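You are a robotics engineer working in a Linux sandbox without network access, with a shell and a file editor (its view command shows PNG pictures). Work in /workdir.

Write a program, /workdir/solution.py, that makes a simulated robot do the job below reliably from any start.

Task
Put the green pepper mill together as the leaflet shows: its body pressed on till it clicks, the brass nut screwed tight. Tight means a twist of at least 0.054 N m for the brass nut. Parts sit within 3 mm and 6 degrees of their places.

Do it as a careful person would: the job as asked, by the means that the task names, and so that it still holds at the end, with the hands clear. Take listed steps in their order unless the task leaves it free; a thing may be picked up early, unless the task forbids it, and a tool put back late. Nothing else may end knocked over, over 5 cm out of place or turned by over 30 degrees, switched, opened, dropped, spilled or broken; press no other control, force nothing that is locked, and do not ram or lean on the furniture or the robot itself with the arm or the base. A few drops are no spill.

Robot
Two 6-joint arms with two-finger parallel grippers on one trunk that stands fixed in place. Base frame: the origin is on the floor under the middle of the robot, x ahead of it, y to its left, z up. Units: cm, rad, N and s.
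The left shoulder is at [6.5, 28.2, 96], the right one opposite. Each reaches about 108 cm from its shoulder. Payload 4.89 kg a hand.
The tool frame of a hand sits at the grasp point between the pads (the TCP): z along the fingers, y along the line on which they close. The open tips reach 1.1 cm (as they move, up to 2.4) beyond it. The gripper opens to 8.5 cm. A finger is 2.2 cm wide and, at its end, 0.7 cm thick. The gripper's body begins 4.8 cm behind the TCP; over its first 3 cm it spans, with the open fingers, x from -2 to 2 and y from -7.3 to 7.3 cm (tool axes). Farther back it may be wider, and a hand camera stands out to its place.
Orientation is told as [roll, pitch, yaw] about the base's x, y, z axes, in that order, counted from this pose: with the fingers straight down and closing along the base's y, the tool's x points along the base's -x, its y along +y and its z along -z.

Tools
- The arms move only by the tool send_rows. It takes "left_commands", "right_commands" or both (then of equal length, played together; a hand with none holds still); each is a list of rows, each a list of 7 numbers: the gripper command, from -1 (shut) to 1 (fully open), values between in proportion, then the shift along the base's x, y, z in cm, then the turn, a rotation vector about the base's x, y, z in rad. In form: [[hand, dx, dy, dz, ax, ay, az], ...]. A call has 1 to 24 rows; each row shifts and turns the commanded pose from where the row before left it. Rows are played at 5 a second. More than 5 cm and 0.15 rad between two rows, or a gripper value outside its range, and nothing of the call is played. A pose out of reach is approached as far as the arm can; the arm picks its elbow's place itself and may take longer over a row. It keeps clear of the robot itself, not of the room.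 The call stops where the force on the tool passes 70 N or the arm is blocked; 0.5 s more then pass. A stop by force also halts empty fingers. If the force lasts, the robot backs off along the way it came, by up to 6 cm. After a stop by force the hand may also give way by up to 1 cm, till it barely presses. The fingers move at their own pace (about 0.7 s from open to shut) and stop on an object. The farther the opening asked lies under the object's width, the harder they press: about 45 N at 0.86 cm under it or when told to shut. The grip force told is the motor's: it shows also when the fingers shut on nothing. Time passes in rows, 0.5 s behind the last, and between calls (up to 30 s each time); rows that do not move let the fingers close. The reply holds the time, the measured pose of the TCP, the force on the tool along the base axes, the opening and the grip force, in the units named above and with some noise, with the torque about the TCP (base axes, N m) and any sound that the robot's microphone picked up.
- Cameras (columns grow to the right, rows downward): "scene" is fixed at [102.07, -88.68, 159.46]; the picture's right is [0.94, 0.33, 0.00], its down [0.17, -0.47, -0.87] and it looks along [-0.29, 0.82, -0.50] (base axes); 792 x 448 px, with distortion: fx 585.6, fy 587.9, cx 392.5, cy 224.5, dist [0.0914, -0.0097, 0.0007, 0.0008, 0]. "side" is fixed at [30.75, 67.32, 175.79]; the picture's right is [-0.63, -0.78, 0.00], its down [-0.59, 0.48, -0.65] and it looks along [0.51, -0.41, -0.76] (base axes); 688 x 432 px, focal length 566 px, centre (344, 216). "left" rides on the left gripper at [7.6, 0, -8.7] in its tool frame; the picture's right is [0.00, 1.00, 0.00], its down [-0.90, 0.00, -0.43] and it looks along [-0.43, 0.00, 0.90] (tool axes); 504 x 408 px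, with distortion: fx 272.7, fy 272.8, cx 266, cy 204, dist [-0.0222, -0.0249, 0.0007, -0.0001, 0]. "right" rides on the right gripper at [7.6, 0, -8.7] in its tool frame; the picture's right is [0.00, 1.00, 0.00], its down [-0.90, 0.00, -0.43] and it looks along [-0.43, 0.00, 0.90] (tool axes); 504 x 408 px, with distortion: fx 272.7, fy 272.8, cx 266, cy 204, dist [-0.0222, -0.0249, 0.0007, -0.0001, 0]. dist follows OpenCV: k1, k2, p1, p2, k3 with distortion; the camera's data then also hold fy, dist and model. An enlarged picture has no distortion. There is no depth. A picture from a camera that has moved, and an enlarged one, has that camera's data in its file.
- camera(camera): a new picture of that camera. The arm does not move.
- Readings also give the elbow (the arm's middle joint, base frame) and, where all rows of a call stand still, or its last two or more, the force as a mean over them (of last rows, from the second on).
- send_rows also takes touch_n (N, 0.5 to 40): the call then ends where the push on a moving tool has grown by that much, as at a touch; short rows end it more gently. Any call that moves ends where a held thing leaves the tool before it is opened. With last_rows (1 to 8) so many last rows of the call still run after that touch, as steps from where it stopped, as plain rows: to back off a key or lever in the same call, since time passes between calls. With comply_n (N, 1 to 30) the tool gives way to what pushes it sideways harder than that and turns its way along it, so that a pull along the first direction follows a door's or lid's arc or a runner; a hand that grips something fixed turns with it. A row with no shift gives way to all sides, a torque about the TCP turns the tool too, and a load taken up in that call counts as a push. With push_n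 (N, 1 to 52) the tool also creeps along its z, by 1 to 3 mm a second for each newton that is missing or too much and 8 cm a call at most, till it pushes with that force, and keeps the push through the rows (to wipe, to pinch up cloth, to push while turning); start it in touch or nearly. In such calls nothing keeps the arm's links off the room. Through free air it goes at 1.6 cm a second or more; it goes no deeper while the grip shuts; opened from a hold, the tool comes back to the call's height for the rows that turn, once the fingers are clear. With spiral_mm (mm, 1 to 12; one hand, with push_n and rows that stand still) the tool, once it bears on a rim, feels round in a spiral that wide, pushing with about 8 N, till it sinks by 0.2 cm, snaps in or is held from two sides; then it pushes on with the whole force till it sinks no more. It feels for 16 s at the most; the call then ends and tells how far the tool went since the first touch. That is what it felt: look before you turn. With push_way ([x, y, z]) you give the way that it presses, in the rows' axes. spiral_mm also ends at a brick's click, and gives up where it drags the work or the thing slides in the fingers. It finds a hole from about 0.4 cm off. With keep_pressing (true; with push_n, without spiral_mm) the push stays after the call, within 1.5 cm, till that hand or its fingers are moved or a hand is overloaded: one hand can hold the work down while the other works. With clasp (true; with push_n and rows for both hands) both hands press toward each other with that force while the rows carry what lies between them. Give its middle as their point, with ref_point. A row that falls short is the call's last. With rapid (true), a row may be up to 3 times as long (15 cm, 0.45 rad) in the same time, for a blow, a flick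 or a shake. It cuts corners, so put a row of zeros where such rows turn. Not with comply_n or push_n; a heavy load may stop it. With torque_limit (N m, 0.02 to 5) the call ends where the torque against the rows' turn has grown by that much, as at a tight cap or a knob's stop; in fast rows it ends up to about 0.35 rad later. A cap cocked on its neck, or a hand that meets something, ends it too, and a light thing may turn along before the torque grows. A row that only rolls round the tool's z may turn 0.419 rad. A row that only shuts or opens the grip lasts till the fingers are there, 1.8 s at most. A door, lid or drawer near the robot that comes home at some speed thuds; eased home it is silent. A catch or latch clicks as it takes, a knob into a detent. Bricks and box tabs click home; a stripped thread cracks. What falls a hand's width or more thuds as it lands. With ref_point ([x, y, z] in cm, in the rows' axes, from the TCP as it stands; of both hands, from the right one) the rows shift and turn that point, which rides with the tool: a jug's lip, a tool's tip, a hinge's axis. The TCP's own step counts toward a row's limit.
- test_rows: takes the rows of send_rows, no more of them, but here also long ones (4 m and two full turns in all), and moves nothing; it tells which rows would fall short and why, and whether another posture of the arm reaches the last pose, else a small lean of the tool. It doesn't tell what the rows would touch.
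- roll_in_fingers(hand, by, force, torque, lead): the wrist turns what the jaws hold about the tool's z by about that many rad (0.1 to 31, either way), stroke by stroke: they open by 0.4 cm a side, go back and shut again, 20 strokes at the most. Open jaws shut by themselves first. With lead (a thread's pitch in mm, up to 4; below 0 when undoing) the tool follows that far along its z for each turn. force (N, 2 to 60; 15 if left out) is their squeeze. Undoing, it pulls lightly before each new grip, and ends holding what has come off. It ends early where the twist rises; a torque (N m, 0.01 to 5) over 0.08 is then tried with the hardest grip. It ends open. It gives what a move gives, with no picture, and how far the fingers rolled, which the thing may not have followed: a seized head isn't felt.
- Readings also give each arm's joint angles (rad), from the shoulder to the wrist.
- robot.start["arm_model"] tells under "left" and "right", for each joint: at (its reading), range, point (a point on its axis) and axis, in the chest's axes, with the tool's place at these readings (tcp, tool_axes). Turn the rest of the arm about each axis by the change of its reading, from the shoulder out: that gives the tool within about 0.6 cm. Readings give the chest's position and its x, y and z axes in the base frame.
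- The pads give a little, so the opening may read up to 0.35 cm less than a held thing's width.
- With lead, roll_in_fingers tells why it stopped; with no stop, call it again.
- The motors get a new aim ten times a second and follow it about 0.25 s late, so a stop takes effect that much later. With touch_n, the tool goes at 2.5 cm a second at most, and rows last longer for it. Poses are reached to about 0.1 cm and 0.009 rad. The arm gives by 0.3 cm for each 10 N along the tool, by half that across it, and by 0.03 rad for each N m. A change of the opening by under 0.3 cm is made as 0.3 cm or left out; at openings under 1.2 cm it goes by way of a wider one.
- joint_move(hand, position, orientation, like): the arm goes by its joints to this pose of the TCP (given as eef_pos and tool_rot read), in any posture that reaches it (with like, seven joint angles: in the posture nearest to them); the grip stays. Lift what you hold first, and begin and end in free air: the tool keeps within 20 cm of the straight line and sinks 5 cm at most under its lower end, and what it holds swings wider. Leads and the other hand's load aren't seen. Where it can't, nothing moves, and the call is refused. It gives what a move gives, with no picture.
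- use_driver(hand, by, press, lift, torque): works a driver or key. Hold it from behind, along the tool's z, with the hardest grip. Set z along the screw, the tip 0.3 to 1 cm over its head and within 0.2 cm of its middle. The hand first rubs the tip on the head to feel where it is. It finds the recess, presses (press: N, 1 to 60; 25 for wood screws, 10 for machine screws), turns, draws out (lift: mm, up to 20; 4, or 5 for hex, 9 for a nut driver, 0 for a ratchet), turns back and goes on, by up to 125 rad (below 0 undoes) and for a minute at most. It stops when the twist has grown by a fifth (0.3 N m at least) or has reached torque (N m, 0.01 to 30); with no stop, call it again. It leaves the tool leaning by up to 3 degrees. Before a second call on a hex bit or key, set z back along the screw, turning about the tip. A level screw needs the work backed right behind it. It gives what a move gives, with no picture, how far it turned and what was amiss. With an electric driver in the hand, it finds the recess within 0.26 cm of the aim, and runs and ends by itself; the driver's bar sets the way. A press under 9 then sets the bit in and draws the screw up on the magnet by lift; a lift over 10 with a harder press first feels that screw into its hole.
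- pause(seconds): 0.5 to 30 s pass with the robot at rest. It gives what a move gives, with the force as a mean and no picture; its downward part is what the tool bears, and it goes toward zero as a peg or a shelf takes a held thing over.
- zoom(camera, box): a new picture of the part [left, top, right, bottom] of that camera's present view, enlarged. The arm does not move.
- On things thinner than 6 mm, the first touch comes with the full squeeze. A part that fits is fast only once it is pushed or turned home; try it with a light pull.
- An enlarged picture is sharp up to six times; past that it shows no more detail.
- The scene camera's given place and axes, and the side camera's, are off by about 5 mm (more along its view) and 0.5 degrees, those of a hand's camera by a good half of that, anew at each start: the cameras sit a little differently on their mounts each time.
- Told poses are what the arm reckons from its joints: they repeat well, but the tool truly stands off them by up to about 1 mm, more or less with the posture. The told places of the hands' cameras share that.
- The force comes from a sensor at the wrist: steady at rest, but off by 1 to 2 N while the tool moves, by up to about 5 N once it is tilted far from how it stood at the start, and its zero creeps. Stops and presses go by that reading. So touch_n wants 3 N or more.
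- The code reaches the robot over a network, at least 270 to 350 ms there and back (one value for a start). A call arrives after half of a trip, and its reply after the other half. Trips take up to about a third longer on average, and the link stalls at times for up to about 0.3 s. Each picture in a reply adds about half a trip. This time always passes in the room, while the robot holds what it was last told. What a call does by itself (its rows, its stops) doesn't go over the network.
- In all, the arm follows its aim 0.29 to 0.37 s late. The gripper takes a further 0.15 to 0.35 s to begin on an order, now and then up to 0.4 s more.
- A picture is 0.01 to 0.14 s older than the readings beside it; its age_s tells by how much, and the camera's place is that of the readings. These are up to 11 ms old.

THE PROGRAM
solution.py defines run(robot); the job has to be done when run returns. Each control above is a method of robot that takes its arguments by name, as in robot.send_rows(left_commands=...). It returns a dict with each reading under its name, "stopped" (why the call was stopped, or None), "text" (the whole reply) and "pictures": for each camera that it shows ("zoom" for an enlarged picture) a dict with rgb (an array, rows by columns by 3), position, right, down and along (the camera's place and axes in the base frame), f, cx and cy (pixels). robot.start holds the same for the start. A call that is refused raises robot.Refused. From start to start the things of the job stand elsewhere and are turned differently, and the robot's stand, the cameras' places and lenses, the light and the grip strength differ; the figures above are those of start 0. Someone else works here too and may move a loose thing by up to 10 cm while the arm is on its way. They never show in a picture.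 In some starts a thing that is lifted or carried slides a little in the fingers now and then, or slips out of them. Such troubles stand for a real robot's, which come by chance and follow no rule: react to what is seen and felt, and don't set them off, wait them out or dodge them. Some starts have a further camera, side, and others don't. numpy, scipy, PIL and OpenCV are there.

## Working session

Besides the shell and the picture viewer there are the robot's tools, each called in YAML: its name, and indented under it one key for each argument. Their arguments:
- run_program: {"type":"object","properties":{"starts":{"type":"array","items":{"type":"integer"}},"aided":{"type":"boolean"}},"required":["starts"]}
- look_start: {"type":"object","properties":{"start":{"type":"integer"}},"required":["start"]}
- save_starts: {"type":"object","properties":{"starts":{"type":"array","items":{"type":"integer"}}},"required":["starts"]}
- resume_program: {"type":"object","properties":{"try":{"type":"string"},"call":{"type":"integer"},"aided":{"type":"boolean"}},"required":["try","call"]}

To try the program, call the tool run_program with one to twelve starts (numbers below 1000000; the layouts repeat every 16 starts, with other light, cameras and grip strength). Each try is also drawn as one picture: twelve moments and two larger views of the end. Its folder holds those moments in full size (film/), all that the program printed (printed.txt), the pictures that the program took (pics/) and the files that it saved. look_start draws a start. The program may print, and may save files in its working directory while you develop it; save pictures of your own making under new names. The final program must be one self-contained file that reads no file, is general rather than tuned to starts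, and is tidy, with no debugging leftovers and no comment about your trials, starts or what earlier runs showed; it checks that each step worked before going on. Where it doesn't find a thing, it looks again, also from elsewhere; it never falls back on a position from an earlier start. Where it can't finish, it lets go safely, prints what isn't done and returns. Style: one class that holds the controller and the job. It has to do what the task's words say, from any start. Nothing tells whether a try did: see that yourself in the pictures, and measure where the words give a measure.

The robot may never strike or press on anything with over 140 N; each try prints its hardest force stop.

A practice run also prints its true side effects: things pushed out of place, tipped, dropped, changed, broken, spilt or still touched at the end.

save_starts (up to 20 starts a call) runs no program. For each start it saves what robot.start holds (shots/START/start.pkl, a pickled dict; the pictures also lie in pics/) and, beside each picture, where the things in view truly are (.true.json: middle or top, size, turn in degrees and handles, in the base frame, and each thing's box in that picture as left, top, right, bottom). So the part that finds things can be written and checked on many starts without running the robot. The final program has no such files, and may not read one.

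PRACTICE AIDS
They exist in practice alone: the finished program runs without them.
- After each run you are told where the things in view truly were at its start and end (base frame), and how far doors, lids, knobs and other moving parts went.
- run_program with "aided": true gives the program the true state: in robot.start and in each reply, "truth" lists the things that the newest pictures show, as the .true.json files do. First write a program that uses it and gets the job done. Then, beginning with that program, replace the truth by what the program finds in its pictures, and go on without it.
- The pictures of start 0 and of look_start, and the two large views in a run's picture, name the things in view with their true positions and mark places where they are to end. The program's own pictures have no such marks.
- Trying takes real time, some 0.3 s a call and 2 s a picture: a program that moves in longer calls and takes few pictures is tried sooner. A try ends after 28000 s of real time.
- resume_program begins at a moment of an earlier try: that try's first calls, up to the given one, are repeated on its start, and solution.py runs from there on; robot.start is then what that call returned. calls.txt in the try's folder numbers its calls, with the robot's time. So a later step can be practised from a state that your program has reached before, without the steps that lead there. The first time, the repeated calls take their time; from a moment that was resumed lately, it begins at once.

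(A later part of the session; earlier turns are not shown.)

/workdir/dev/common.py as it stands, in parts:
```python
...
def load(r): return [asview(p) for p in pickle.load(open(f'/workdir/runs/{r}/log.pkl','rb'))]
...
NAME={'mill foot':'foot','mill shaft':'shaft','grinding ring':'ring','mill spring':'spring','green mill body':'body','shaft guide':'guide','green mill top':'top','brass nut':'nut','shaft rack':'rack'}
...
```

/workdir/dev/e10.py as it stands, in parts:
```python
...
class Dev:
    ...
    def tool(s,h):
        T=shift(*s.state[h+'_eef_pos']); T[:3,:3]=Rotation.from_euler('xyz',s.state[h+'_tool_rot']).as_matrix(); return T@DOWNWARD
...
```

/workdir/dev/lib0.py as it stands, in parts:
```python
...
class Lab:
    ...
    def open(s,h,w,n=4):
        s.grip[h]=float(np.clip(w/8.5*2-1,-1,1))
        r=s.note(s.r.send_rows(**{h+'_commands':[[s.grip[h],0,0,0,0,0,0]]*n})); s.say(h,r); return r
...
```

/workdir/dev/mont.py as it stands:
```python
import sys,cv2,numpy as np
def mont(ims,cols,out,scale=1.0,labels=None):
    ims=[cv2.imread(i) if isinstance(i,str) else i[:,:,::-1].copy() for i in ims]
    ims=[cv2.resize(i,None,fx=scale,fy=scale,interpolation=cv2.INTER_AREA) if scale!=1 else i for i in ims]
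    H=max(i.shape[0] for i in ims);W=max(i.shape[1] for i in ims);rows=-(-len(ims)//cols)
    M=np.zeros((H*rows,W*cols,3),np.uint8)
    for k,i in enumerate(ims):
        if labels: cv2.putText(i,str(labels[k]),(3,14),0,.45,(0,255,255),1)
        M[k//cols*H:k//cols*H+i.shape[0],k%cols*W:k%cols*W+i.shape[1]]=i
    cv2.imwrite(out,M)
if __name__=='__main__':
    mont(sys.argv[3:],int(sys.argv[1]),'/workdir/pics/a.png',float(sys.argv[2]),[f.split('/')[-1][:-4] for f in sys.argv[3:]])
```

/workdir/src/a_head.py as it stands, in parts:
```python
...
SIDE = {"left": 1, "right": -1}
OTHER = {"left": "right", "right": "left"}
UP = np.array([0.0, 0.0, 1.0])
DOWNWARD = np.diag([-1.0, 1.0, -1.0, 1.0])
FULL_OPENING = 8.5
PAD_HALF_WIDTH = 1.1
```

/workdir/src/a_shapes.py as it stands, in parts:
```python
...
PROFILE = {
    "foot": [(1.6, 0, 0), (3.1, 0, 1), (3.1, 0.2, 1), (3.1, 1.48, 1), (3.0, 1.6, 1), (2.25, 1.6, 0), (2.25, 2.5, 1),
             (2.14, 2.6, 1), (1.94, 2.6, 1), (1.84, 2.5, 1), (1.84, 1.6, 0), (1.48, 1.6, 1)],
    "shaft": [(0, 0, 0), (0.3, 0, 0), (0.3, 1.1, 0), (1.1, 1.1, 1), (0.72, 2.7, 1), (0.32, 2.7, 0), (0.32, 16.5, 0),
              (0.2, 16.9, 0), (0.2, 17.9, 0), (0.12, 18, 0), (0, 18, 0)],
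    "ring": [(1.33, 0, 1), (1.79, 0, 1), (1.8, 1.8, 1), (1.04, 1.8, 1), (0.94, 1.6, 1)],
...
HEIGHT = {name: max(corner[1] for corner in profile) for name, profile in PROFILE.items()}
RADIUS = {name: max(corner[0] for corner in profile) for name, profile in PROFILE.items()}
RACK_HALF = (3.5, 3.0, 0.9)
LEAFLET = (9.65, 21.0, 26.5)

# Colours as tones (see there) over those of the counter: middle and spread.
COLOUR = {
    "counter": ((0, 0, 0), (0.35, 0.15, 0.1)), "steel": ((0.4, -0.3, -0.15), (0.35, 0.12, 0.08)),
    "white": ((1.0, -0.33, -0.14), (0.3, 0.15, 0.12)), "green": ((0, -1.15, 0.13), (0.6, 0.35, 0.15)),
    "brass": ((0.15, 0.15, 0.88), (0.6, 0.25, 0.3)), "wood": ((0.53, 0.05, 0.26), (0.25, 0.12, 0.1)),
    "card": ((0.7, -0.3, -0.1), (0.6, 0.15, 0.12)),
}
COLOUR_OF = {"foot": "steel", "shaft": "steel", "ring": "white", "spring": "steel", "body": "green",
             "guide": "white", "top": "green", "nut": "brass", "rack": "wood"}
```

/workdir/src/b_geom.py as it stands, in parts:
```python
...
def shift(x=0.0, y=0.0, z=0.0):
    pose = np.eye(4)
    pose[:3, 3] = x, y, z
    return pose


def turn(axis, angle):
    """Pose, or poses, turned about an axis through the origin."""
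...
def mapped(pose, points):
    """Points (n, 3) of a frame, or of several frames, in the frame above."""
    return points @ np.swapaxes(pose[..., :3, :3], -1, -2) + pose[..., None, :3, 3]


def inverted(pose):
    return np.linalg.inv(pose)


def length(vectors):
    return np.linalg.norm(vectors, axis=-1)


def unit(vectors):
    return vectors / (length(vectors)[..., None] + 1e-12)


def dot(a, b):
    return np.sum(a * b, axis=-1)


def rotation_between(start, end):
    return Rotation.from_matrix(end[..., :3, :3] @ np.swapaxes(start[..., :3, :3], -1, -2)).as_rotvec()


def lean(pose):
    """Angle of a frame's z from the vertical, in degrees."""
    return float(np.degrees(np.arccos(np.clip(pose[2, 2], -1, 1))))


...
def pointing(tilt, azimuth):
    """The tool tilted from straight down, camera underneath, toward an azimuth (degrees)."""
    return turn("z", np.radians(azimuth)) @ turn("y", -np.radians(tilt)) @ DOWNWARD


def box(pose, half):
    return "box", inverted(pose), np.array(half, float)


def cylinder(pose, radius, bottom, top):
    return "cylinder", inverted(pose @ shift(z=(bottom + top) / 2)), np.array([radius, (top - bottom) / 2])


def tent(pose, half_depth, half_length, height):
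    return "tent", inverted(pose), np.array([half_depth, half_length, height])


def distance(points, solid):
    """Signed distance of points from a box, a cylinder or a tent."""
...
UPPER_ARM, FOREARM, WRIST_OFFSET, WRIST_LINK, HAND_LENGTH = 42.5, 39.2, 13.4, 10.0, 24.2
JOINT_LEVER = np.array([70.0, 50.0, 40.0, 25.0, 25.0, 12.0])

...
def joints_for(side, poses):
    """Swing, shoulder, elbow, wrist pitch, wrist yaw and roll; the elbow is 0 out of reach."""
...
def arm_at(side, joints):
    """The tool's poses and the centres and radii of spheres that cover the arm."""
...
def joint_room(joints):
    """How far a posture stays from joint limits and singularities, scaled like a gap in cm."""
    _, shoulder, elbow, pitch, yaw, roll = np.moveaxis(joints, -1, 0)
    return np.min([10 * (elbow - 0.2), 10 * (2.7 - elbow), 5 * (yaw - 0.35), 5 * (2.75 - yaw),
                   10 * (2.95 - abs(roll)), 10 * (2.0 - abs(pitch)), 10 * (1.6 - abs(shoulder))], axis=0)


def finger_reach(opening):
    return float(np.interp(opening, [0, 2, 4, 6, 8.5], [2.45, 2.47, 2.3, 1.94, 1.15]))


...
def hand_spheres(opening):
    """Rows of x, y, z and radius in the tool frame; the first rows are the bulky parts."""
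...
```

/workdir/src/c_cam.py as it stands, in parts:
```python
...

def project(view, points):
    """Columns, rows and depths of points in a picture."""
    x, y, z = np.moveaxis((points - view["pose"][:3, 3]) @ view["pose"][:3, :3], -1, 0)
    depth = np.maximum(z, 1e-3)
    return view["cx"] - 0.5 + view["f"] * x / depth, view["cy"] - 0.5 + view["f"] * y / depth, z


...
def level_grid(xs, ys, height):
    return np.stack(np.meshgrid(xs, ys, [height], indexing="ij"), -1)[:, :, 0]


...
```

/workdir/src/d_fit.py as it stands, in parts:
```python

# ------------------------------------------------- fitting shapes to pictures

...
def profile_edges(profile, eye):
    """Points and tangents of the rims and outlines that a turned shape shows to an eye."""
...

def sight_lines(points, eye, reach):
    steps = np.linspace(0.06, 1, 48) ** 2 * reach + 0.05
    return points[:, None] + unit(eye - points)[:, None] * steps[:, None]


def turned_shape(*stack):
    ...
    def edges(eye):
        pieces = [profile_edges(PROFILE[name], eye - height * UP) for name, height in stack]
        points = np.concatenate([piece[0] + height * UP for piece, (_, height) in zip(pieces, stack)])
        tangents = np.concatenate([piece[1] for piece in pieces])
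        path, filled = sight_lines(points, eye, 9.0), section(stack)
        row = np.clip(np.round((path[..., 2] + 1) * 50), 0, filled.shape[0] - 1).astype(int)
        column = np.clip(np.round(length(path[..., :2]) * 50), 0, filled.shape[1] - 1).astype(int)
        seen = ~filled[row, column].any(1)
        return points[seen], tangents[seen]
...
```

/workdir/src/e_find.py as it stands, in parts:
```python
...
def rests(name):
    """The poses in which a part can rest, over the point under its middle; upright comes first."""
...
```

```bash
cd /workdir && cut -c1-330 runs/011_start10/printed.txt | head -34; cut -c1-330 runs/010_start10/printed.txt | tail -22
```

```text
   TRUE brass nut [69.0, -9.0, 108.3] -52.0 0 [107.5, 109.1]
Traceback (most recent call last):
  File "solution.py", line 88, in run
    L.see('brass nut','mill shaft','green mill top')
    ~~~~~^^^^^^^^^^^^^^^^^^^^^^^^^^^^^^^^^^^^^^^^^^^
  File "solution.py", line 59, in see
    for n in names: t=s.truth[n]; print('   TRUE',n,t['centre'],t['yaw'],t['tilt'],t['foot_top_z'])
                      ~~~~~~~^^^
KeyError: 'mill shaft'
   TRUE mill shaft [69.0, -9.0, 99.6] -105.0 0 [90.5, 108.6]
   TRUE green mill top [69.0, -9.0, 105.3] 88.0 0 [103.1, 107.5]
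0.1 t498.9 l p[68.87, -8.89, 110.5] F[0.4, 0.1, 0.4] Tz0.0 o3.35 g0.0 stops so far: 1, the hardest at 76 N | fingers rolled: 0.017 | strokes: 2 | stopped: the twist at the wrist rose to the torque asked for
[-0.03, 0.05, 0.0] [0.19, -0.2, -0.07] [-0.01, -0.017, -0.017]
   TRUE brass nut [69.0, -9.0, 108.3] -52.0 0 [107.5, 109.1]
   TRUE mill shaft [69.0, -9.0, 99.6] -106.0 0 [90.5, 108.6]
   TRUE green mill top [69.0, -9.0, 105.3] 88.0 0 [103.1, 107.5]
0.15 t513.7 l p[68.88, -8.86, 110.51] F[0.4, -0.3, 0.6] Tz0.0 o3.24 g0.0 stops so far: 1, the hardest at 76 N | fingers rolled: 0.244 | strokes: 2 | stopped: the twist at the wrist rose to the torque asked for
[0.03, 0.06, 0.0] [0.16, -0.17, -0.06] [-0.007, -0.019, -0.316]
   TRUE brass nut [69.0, -9.0, 108.3] -52.0 0 [107.5, 109.1]
   TRUE mill shaft [69.0, -9.0, 99.6] -105.0 0 [90.6, 108.6]
   TRUE green mill top [69.0, -9.0, 105.3] 88.0 0 [103.1, 107.5]
0.25 t532.1 l p[68.95, -8.84, 110.53] F[0.7, 0.4, -0.2] Tz0.0 o3.35 g0.0 stops so far: 1, the hardest at 76 N | fingers rolled: 0.873 | strokes: 2 | stopped: the twist at the wrist rose to the torque asked for
[-0.07, 0.09, 0.0] [0.17, -0.15, -0.14] [0.002, -0.019, -0.915]
   TRUE brass nut [69.0, -9.0, 108.3] -47.0 0 [107.5, 109.1]
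   TRUE mill shaft [69.0, -9.0, 99.6] -101.0 0 [90.6, 108.6]
   TRUE green mill top [69.0, -9.0, 105.3] 88.0 0 [103.1, 107.5]
0.4 t543.5 l p[69.04, -8.92, 110.51] F[0.8, -0.1, 0.2] Tz0.0 o3.27 g0.0 stops so far: 1, the hardest at 76 N | fingers rolled: 2.007 | strokes: 2
[0.0, 0.1, 0.0] [0.15, -0.16, -0.09] [0.014, 0.01, -2.915]
   TRUE brass nut [69.0, -9.0, 108.3] -116.0 0 [107.5, 109.1]
   TRUE mill shaft [69.0, -9.0, 99.6] -169.0 0 [90.5, 108.6]
   TRUE green mill top [69.0, -9.0, 105.3] 88.0 0 [103.1, 107.5]
```

```bash
cd /workdir
python - <<'EOF'
s=open('src/a_shapes.py').read()
s=s.replace('''RACK_HALF = (3.5, 3.0, 0.9)
LEAFLET = (9.65, 21.0, 26.5)
''','''LEAFLET = (9.65, 21.0, 26.5)

# Cylinders (radius, bottom, top) that cover each thing.
BANDS = {name: [(RADIUS[name], 0, HEIGHT[name])] for name in PROFILE}
BANDS.update(foot=[(3.1, 0, 1.6), (2.25, 1.6, 2.6)], shaft=[(1.1, 1.1, 2.7), (0.42, 0, 18)], rack=[(4.6, 0, 1.8)],
             body=[(2.86, 0, 3.2), (2.6, 3.2, 11.2)], guide=[(1.9, 0, 1.5), (0.9, 1.5, 2.5)])

# The leaflet's order, and how high above the counter each part comes to rest (the nut: before it is turned).
SEAT = {"foot": 0.0, "shaft": 0.56, "ring": 1.6, "spring": 3.2, "body": 1.65, "guide": 11.6, "top": 13.1, "nut": 18.0}
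ORDER = list(SEAT)[1:]
SHAFT_TIP = SEAT["shaft"] + HEIGHT["shaft"]
SHAFT_IN_RACK = 0.7
SQUARE = (0.3, 2.7, 16.5)

# How wide each part is where it is held.
WIDTH = {"foot": 4.5, "shaft": 0.6, "ring": 3.55, "spring": 1.4, "body": 4.25, "guide": 1.8, "top": 5.45, "nut": 2.15}
SLACK, BACK_OFF = 1.6, 6.0
''')
open('src/a_shapes.py','w').write(s)

s=open('src/d_fit.py').read()
s=s.replace('''        pieces = [profile_edges(PROFILE[name], eye - height * UP) for name, height in stack]
''','''        pieces = [part_edges(name, eye - height * UP) for name, height in stack]
''')
s=s.replace('''def sight_lines(''','''def part_edges(name, eye):
    points, tangents = profile_edges(PROFILE[name], eye)
    if name != "shaft":
        return points, tangents
    half, bottom, top = SQUARE
    turned = (points[:, 2] < bottom + 0.05) | (points[:, 2] > top - 0.05)
    square = np.array([(x, y, z) for x in (-half, half) for y in (-half, half) for z in np.arange(bottom + 0.3, top, 0.4)
                       if max(x * (eye[0] - x), y * (eye[1] - y)) > 0] or np.zeros((0, 3)))
    return np.concatenate([points[turned], square]), np.concatenate([tangents[turned], np.tile(UP, (len(square), 1))])


def sight_lines(''')
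open('src/d_fit.py','w').write(s)
EOF
cat > src/e_grasp.py <<'EOF'

# ---------------------------------------------------------- parts and grasps

def middle(name, pose):
    return pose[:3, 3] + pose[:3, 2] * BANDS[name][-1][2] / 2


def solids_of(things):
    return [cylinder(pose, *band) for name, pose in things.items() for band in BANDS[name]]


def outline_of(things):
    """Points on the outsides of things."""
    angles = np.linspace(0, 2 * np.pi, 6, endpoint=False)
    return np.concatenate([mapped(pose, np.array([(radius * np.cos(a), radius * np.sin(a), z) for a in angles
                                                  for radius, bottom, top in BANDS[name] for z in (bottom, top)]))
                           for name, pose in things.items()])


def spheres_of(name, pose):
    """Rows of x, y, z and radius that roughly cover a part."""
    rows = []
    for radius, bottom, top in BANDS[name]:
        inset = min(0.6 * radius, (top - bottom) / 2)
        heights = np.linspace(bottom + inset, top - inset, 1 + int((top - bottom) / 2))
        rows += [(*(pose[:3, 3] + z * pose[:3, 2]), 0.3 + 1.1 * radius) for z in heights]
    return np.array(rows)


def without(things, *names):
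    return {name: pose for name, pose in things.items() if name not in names}


def grasp(name, tilt, height, depth, across=0.0):
    """The tool in a part's frame: the pads reach depth past the part's axis at this height."""
    return shift(z=height) @ pointing(tilt, 0) @ shift(-across, 0, depth - finger_reach(WIDTH[name]))


def corner_grasp(name, tilt, height):
    """A grasp with the pads' lowest corner at this height."""
    across = PAD_HALF_WIDTH * np.clip(tilt / 40, -1, 1)
    return grasp(name, tilt, height + (PAD_HALF_WIDTH - abs(across)) * abs(np.sin(np.radians(tilt))), 0, across)


@functools.lru_cache(None)
def grasps(name):
    """The ways to hold a part, the best first."""
    if name in ("shaft", "body", "top"):
        tilts, height, depth = {"shaft": ((40, 50, 62), 9.0, 1.25), "body": ((50, 60, 72), 6.8, 1.65),
                                "top": ((0, 20, 40, -20), 2.5, 1.6)}[name]
        return [grasp(name, tilt, height, depth) for tilt in tilts]
    tilts, height = {"foot": ((0, 20, 40, -20), 1.78), "ring": ((42, 50), 1.0), "spring": ((42, 50), 0.7),
                     "guide": ((0, 20, 40, -20), 1.68), "nut": ((0, 20, 40, -20), 0.35)}[name]
    return [corner_grasp(name, tilt, height) for tilt in tilts]


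def rise_at_mill(name):
    """How far above its seat a part is clear of the mill."""
    return (HEIGHT["foot"] if name == "shaft" else SHAFT_TIP) + 2.5 - SEAT[name]


def straight(start, end, step):
    """Poses along a straight way, at most step apart."""
    way, rotation = end[:3, 3] - start[:3, 3], rotation_between(start, end)
    shares = np.linspace(0, 1, 2 + int(max(length(way) / step, length(rotation) / 0.1)))
    poses = turn(unit(rotation), shares * length(rotation)) @ start
    poses[:, :3, 3] = start[:3, 3] + shares[:, None] * way
    return poses


def barrier(gap):
    """Grows steeply as a gap closes; RISKY is reached at about half a centimetre."""
    return np.maximum(gap - 0.3, 0.01) ** -2.0


def nearest_gap(points, radii, centres, sizes):
    """The least gap between two sets of spheres, for each of the leading entries."""
    squares = dot(points, points)[..., None] + dot(centres, centres)[..., None, :] - 2 * points @ np.swapaxes(centres, -1, -2)
    return (np.sqrt(np.maximum(squares, 0)) - radii[:, None] - sizes).min((-1, -2))


def arm_spheres(hand, joints, opening, load=()):
    """Centres and radii of the spheres over an arm, its hand and its load, in that order."""
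    tools, centres, radii = arm_at(SIDE[hand], joints)
    carried = np.vstack([hand_spheres(opening), *load])
    return np.concatenate([centres, mapped(tools, carried[:, :3])], -2), np.append(radii, carried[:, 3])


RISKY = 25.0
AZIMUTHS = np.radians(np.arange(0, 360, 15))
HOME = {hand: shift(36, 30 * side, 122) @ DOWNWARD for hand, side in SIDE.items()}
SURVEY = ((56, 8, 5, 0), (66, 14, 15, -45), (62, 8, -10, -115), (60, -2, 15, 40), (70, 8, 28, 0))
SURVEY_HEIGHT, USUAL_COUNTER = 121.5, 90.0
EOF
cat > src/f_job.py <<'EOF'


class MillAssembler:
    """Controls both arms and builds the mill. A step that fails raises RuntimeError and is tried anew."""

    def __init__(self, robot):
        self.robot, self.reading = robot, robot.start
        self.asked = dict.fromkeys(SIDE, FULL_OPENING)
        self.bias = dict.fromkeys(SIDE, np.zeros(3))
        self.camera_error = dict.fromkeys(SIDE, np.eye(4))
        self.height_error = dict.fromkeys(SIDE, 0.0)
        self.mount = {hand: inverted(camera_pose(robot.start["pictures"][hand])) @ self.tool(hand) for hand in SIDE}
        self.counter_tones = {}
        self.level, self.edge, self.free_counter = USUAL_COUNTER, None, None
        self.counter, self.furniture = [], []
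        self.things, self.built = {}, []
        self.held = {}

    # ------------------------------------------------------------ planning

    def risk(self, hand, joints, opening, things, snug=None, load=(), other=None):
        """How close postures come to anything. The counter and the things named in snug may be neared closely."""
        risks = barrier(joint_room(joints))
        reachable = risks < 4 * RISKY
        points, radii = arm_spheres(hand, joints[reachable], opening, load)
        groups = [(self.counter, 1 if snug is None else 4), (self.furniture, 1)]
        groups += [(solids_of({name: pose}), 4 if name in (snug or ()) else 1) for name, pose in things.items()]
        total = barrier(2 + nearest_gap(points[:, ARM_SPHERES:ARM_SPHERES + BULKY_SPHERES],
                                        radii[ARM_SPHERES:ARM_SPHERES + BULKY_SPHERES], points[:, :14], radii[:14]))
        for solids, weight in groups:
            if solids:
                total += barrier(weight * np.min([(distance(points, solid) - radii).min(-1) for solid in solids], 0))
        if other is not None:
            total += barrier(nearest_gap(points, radii, *other))
        risks[reachable] += total
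        return risks

    def visit_risk(self, hand, name, tools, rise, things, snug=()):
        """The risk of taking up or setting down a part at each of these tool poses."""
        backed = np.array([shift(z=-way) for way in (0, BACK_OFF / 2, BACK_OFF)])
        raised = np.array([shift(z=way) for way in np.linspace(0, rise, 2 + int(rise / 7))[1:]])
        risks = np.zeros(len(tools))
        for poses, opening in ((tools[:, None] @ backed, WIDTH[name] + SLACK), (raised @ tools[:, None], WIDTH[name])):
            alive = risks < RISKY
            joints = joints_for(SIDE[hand], poses[alive])
            jumps = abs(np.diff(joints, axis=1)).max((1, 2), initial=0) > 1.5
            found = self.risk(hand, joints, opening, without(things, name), snug).max(1) + RISKY * jumps
            risks[alive] = np.maximum(risks[alive], found)
        return risks

    def best_pickup(self, hand, name, hold, things):
        """(risk, tool in the part's frame) for the best way round to take a part with this grasp."""
        holds = turn("z", AZIMUTHS[::6] if name == "shaft" else AZIMUTHS) @ hold
        risks = self.visit_risk(hand, name, things[name] @ holds, 4.0, things)
        return risks.min(), holds[risks.argmin()]

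    def best_placing(self, hand, name, hold, goal, things, on_mill):
        """(risk, part's pose) for the best way round to set down a part at a goal."""
        poses = shift(*goal[:3, 3]) @ turn("z", AZIMUTHS) @ shift(*-goal[:3, 3]) @ goal
        if not on_mill:
            risks = self.visit_risk(hand, name, poses @ hold, 4.0, things)
        else:
            stack = list(SEAT)[:list(SEAT).index(name)]
            risks = self.visit_risk(hand, name, shift(z=0.3) @ poses @ hold, rise_at_mill(name), things, stack)
            if name == "top":
                risks = ndimage.maximum_filter1d(risks, 7, mode="wrap")
        return risks.min(), poses[risks.argmin()]

    def best_way(self, name, things, goal, on_mill=True):
        """(risk, hand, tool in the part's frame) for the best way to bring a part to a goal."""
        best = (RISKY, None, None)
        for rank, hold in enumerate(grasps(name)):
            for hand in SIDE:
                if 0.4 * rank < best[0]:
                    risk, turned = self.best_pickup(hand, name, hold, things)
                    risk += 0.4 * rank
                    if risk < best[0]:
                        risk += self.best_placing(hand, name, turned, goal, things, on_mill)[0]
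                        best = min(best, (risk, hand, turned), key=lambda way: way[0])
        return best

    def best_pair(self, site, things):
        """(risk, turning hand, its pose, the other hand's pose) for tightening the nut at a site."""
        best = (RISKY, None, None, None)
        over = site @ shift(z=SEAT["nut"]) @ turn("z", AZIMUTHS) @ grasps("nut")[0]
        for hand in SIDE:
            joints = joints_for(SIDE[hand], over)
            turning = np.median(self.risk(hand, joints, WIDTH["nut"] + SLACK, without(things, "nut"), SEAT))
            points, radii = arm_spheres(hand, joints[::3], WIDTH["nut"] + SLACK)
            swept = points[:, :ARM_SPHERES + BULKY_SPHERES].reshape(-1, 3), np.tile(radii[:ARM_SPHERES + BULKY_SPHERES], 8)
            for tilt in (85, 75) if turning < best[0] else ():
                holds = site @ shift(z=SEAT["top"]) @ turn("z", AZIMUTHS) @ grasp("top", tilt, 2.2, 0.9)
                poses = holds[:, None] @ np.array([shift(z=-way) for way in (0, BACK_OFF)])
                risks = self.risk(OTHER[hand], joints_for(-SIDE[hand], poses), FULL_OPENING - 1, without(things, "top"),
                                  SEAT, other=swept).max(1) + turning + 0.03 * (85 - tilt)
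                best = min(best, (risks.min(), hand, over[abs(joints[:, 5]).argmin()], holds[risks.argmin()]),
                           key=lambda pair: pair[0])
        return best

    def free_spots(self, name, count):
        """Points on the bare counter with room for a part, the roomiest and handiest first."""
        grid = level_grid(MAP_X, MAP_Y, self.level)
        others = solids_of(without(self.things, name)) + self.furniture
        room = np.min([self.free_counter - 1, *(distance(grid + UP, solid) for solid in others)], 0)
        scores = np.minimum(room, 8) - 0.15 * np.hypot(np.maximum(grid[..., 0] - 68, 0) * 2, grid[..., 1])
        scores[room < RADIUS[name] + 1.2] = -np.inf
        spots = []
        while len(spots) < count and np.isfinite(scores.max()):
            spots.append(grid[np.unravel_index(scores.argmax(), scores.shape)])
            scores[length(grid - spots[-1]) < 5] = -np.inf
        return spots

    def site_risk(self, site):
        """The summed risk of building the mill on a foot that stands at this pose."""
        things, total = dict(self.things, foot=site), 0.0
        for name in ORDER:
            goal = site @ shift(z=SEAT[name])
            risk = self.best_way(name, things, goal)[0]
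            if risk >= RISKY:
                risk = 6 + min(self.best_placing(hand, name, grasps(name)[0], goal, things, True)[0] for hand in SIDE)
            things[name], total = goal, total + risk
        return total + 2 * self.best_pair(site, things)[0]
EOF
python - <<'EOF'
s=open('/workdir/src/b_geom.py').read()
s=s.replace("JOINT_LEVER = np","ARM_SPHERES, BULKY_SPHERES = 26, 14\nJOINT_LEVER = np")
open('/workdir/src/b_geom.py','w').write(s)
s=open('/workdir/src/c_cam.py').read()
s=s.replace('''def project(''','''def camera_pose(picture):
    pose = shift(*picture["position"])
    pose[:3, :3] = Rotation.from_matrix(np.transpose([picture[axis] for axis in ("right", "down", "along")])).as_matrix()
    return pose


def project(''')
open('/workdir/src/c_cam.py','w').write(s)
EOF
cat > dev/t_plan.py <<'EOF'
exec(open('dev/common.py').read())
exec(open('src/f_job.py').read())
import os,json
def layout(k):
    T={}
    for f in glob.glob(f'shots/{k}/pics/*.true.json'):
        for t in json.load(open(f))['things']: T[t['name']]=t
    l=pickle.load(open(glob.glob(f'runs/01[45]_start{k}/log.pkl')[0],'rb'))
    for v in l: T.update({n:t for n,t in v.get('truth',{}).items() if n not in T})
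    return T
def world(k,flip=0):
    T=layout(k); J=MillAssembler.__new__(MillAssembler); J.level=90.
    J.edge=e=round((T['leaflet']['centre'][0]-15-2)/5)*5+2.
    L=shift(*T['leaflet']['centre'][:2],90)@turn('z',np.radians(T['leaflet']['yaw']+90))
    J.counter=[box(shift(e+40,0,45),(40,200,45))]
    J.furniture=[tent(L,*LEAFLET),box(shift(e+48,0,90),(20,200,9)),box(shift(e+58,0,90),(20,200,30))]
    J.things={}
    for n,m in NAME.items():
        t=T.get(n) or T['mill shaft']; P=shift(*t['centre'][:2],90)@turn('z',np.radians(t['yaw']))
        if m=='shaft': P=P@shift(z=.7)
        if m=='body' and t['tilt']>45: P=P@turn('z',flip*np.pi+np.pi/2)@rests('body')[1]
        J.things[m]=P
    G=level_grid(MAP_X,MAP_Y,90); cy=T['dish cloth']['centre'][1] if 'dish cloth' in T else -33
    J.free_counter=np.min([G[...,0]-e,G[...,1]-cy-11,e+28-G[...,0]],0)
    return J
if __name__=='__main__':
  for k in map(int,sys.argv[1:]):
    J=world(k,k%2); t=time.time(); site=J.things['foot']; th=dict(J.things); o=[]
    for n in ORDER:
        g=site@shift(z=SEAT[n]); r,h,hold=J.best_way(n,th,g); th[n]=g
        o.append(f'{n} {r:.1f}'+(f'{h[0]}{180-lean(hold):.0f}' if h else ''))
    p=J.best_pair(site,th)
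    print(k,J.edge,site[:2,3],' '.join(o),f'pair {p[0]:.1f}',p[1],f'{time.time()-t:.1f}s')
    print('    ',[(s[:2].round().tolist(),round(float(J.site_risk(shift(*s))),1),round(float(J.best_way('foot',J.things,shift(*s),False)[0]),1)) for s in J.free_spots('foot',4)],round(float(J.site_risk(site)),1))
EOF
(python dev/t_plan.py 0 1 2 3 4 5 6 7 > /tmp/a.txt 2>&1 &  python dev/t_plan.py 8 9 10 11 12 13 14 15 > /tmp/b.txt 2>&1; wait); cat /tmp/a.txt /tmp/b.txt
```

```text
0 67.0 [82.5  7.3] shaft 0.5r40 ring 3.5l42 spring 3.0r42 body 0.6l50 guide 1.0l20 top 0.9l20 nut 3.1r40 pair 25.0 None 0.2s
     [([79.0, 12.0], 15.0, 1.1), ([73.0, -4.0], 16.7, 1.3), ([74.0, 12.0], 10.8, 1.1), ([84.0, 10.0], 64.0, 1.1)] 62.6
1 52.0 [71.3  0. ] shaft 0.5r40 ring 1.5r42 spring 3.7r42 body 0.6l50 guide 0.8l0 top 1.2r0 nut 1.0r20 pair 0.4 left 0.3s
     [([61.0, 4.0], 8.8, 0.7), ([71.0, 1.0], 10.0, 1.0), ([66.0, 4.0], 12.4, 0.8), ([62.0, 9.0], 10.4, 0.8)] 10.0
2 62.0 [81.8  5.8] shaft 0.5r40 ring 1.4r42 spring 3.7r42 body 0.7r50 guide 0.9l20 top 0.9l20 nut 1.8r40 pair 25.0 None 0.3s
     [([75.0, -10.0], 13.9, 1.3), ([80.0, 6.0], 60.2, 1.4), ([70.0, -11.0], 11.8, 1.1), ([76.0, 6.0], 12.9, 1.8)] 60.0
3 62.0 [78.2 -2.4] shaft 0.3r40 ring 1.0r42 spring 9.5r42 body 3.4l60 guide 2.5r20 top 0.9r20 nut 1.1l20 pair 25.0 None 0.2s
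     [([68.0, -2.0], 34.3, 1.1), ([74.0, 1.0], 27.7, 1.2), ([78.0, -2.0], 70.7, 0.9), ([81.0, -19.0], 17.3, 0.9)] 68.8
4 67.0 [82.7  0.9] shaft 0.3l40 ring 2.7r42 spring 25.0 body 25.0 guide 1.0r20 top 1.3l40 nut 1.2l20 pair 25.0 None 0.2s
     [([74.0, -3.0], 23.8, 1.2), ([76.0, 11.0], 22.0, 1.3), ([80.0, 1.0], 71.2, 1.3), ([86.0, 0.0], 72.7, 1.2)] 71.3
5 52.0 [71.5 -4.8] shaft 0.4r40 ring 2.1r42 spring 25.0 body 5.5r50 guide 0.8r0 top 0.3r0 nut 0.6r0 pair 0.5 left 0.2s
     [([71.0, -5.0], 19.0, 1.0), ([67.0, -10.0], 16.3, 0.8), ([62.0, 5.0], 16.9, 1.2), ([68.0, -1.0], 20.5, 1.2)] 19.5
6 57.0 [72.   0.1] shaft 0.4r40 ring 1.0r42 spring 3.4l42 body 5.3r72 guide 0.9r0 top 1.0r0 nut 1.1r20 pair 0.4 left 0.3s
     [([72.0, -2.0], 16.3, 0.6), ([76.0, 1.0], 12.9, 0.6), ([67.0, -2.0], 19.8, 0.8), ([70.0, 2.0], 18.6, 1.5)] 13.8
7 57.0 [76.4  5.6] shaft 0.5l40 ring 2.1r42 spring 3.8l42 body 7.7l50 guide 1.0r20 top 1.8l0 nut 1.0r20 pair 0.4 left 0.3s
     [([70.0, 6.0], 19.0, 1.7), ([65.0, 9.0], 17.7, 1.6), ([64.0, -12.0], 16.4, 1.6), ([75.0, 6.0], 16.8, 2.0)] 18.6
8 52.0 [71.6 -1.1] shaft 0.4r40 ring 0.7r42 spring 3.4r42 body 1.6r50 guide 1.2r0 top 1.1r20 nut 1.2r20 pair 0.4 left 0.3s
     [([70.0, -2.0], 10.4, 0.8), ([60.0, -3.0], 13.2, 0.6), ([65.0, -3.0], 14.0, 0.7), ([70.0, 2.0], 26.9, 1.3)] 10.5
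9 52.0 [65.4 13. ] shaft 0.4l40 ring 1.0l42 spring 5.7r42 body 25.0 guide 0.9l0 top 25.0 nut 0.9l0 pair 0.4 left 0.2s
     [([67.0, 10.0], 24.2, 0.8), ([61.0, -8.0], 10.1, 0.6), ([72.0, 12.0], 17.5, 1.2), ([58.0, -4.0], 12.8, 0.7)] 21.9
10 57.0 [63.8 -3.9] shaft 0.4r40 ring 0.8r42 spring 2.9r42 body 1.7l50 guide 1.4r20 top 0.9r0 nut 1.0r0 pair 0.3 left 0.3s
     [([66.0, -6.0], 9.6, 0.4), ([69.0, -10.0], 9.3, 0.4), ([69.0, -2.0], 11.7, 0.7), ([73.0, -14.0], 9.0, 0.4)] 9.9
11 67.0 [81.4 -1. ] shaft 0.3r40 ring 0.8r42 spring 3.0r42 body 6.2r72 guide 1.1r20 top 0.9r20 nut 2.4r20 pair 25.0 None 0.2s
     [([80.0, -1.0], 65.0, 0.7), ([84.0, 2.0], 65.2, 1.1), ([73.0, -1.0], 16.7, 0.7), ([73.0, -14.0], 22.3, 1.2)] 64.7
Traceback (most recent call last):
  File "/workdir/dev/t_plan.py", line 28, in <module>
    J=world(k,k%2); t=time.time(); site=J.things['foot']; th=dict(J.things); o=[]
  File "/workdir/dev/t_plan.py", line 13, in world
    J.edge=e=round((T['leaflet']['centre'][0]-15-2)/5)*5+2.
                    ~^^^^^^^^^^^
KeyError: 'leaflet'
```

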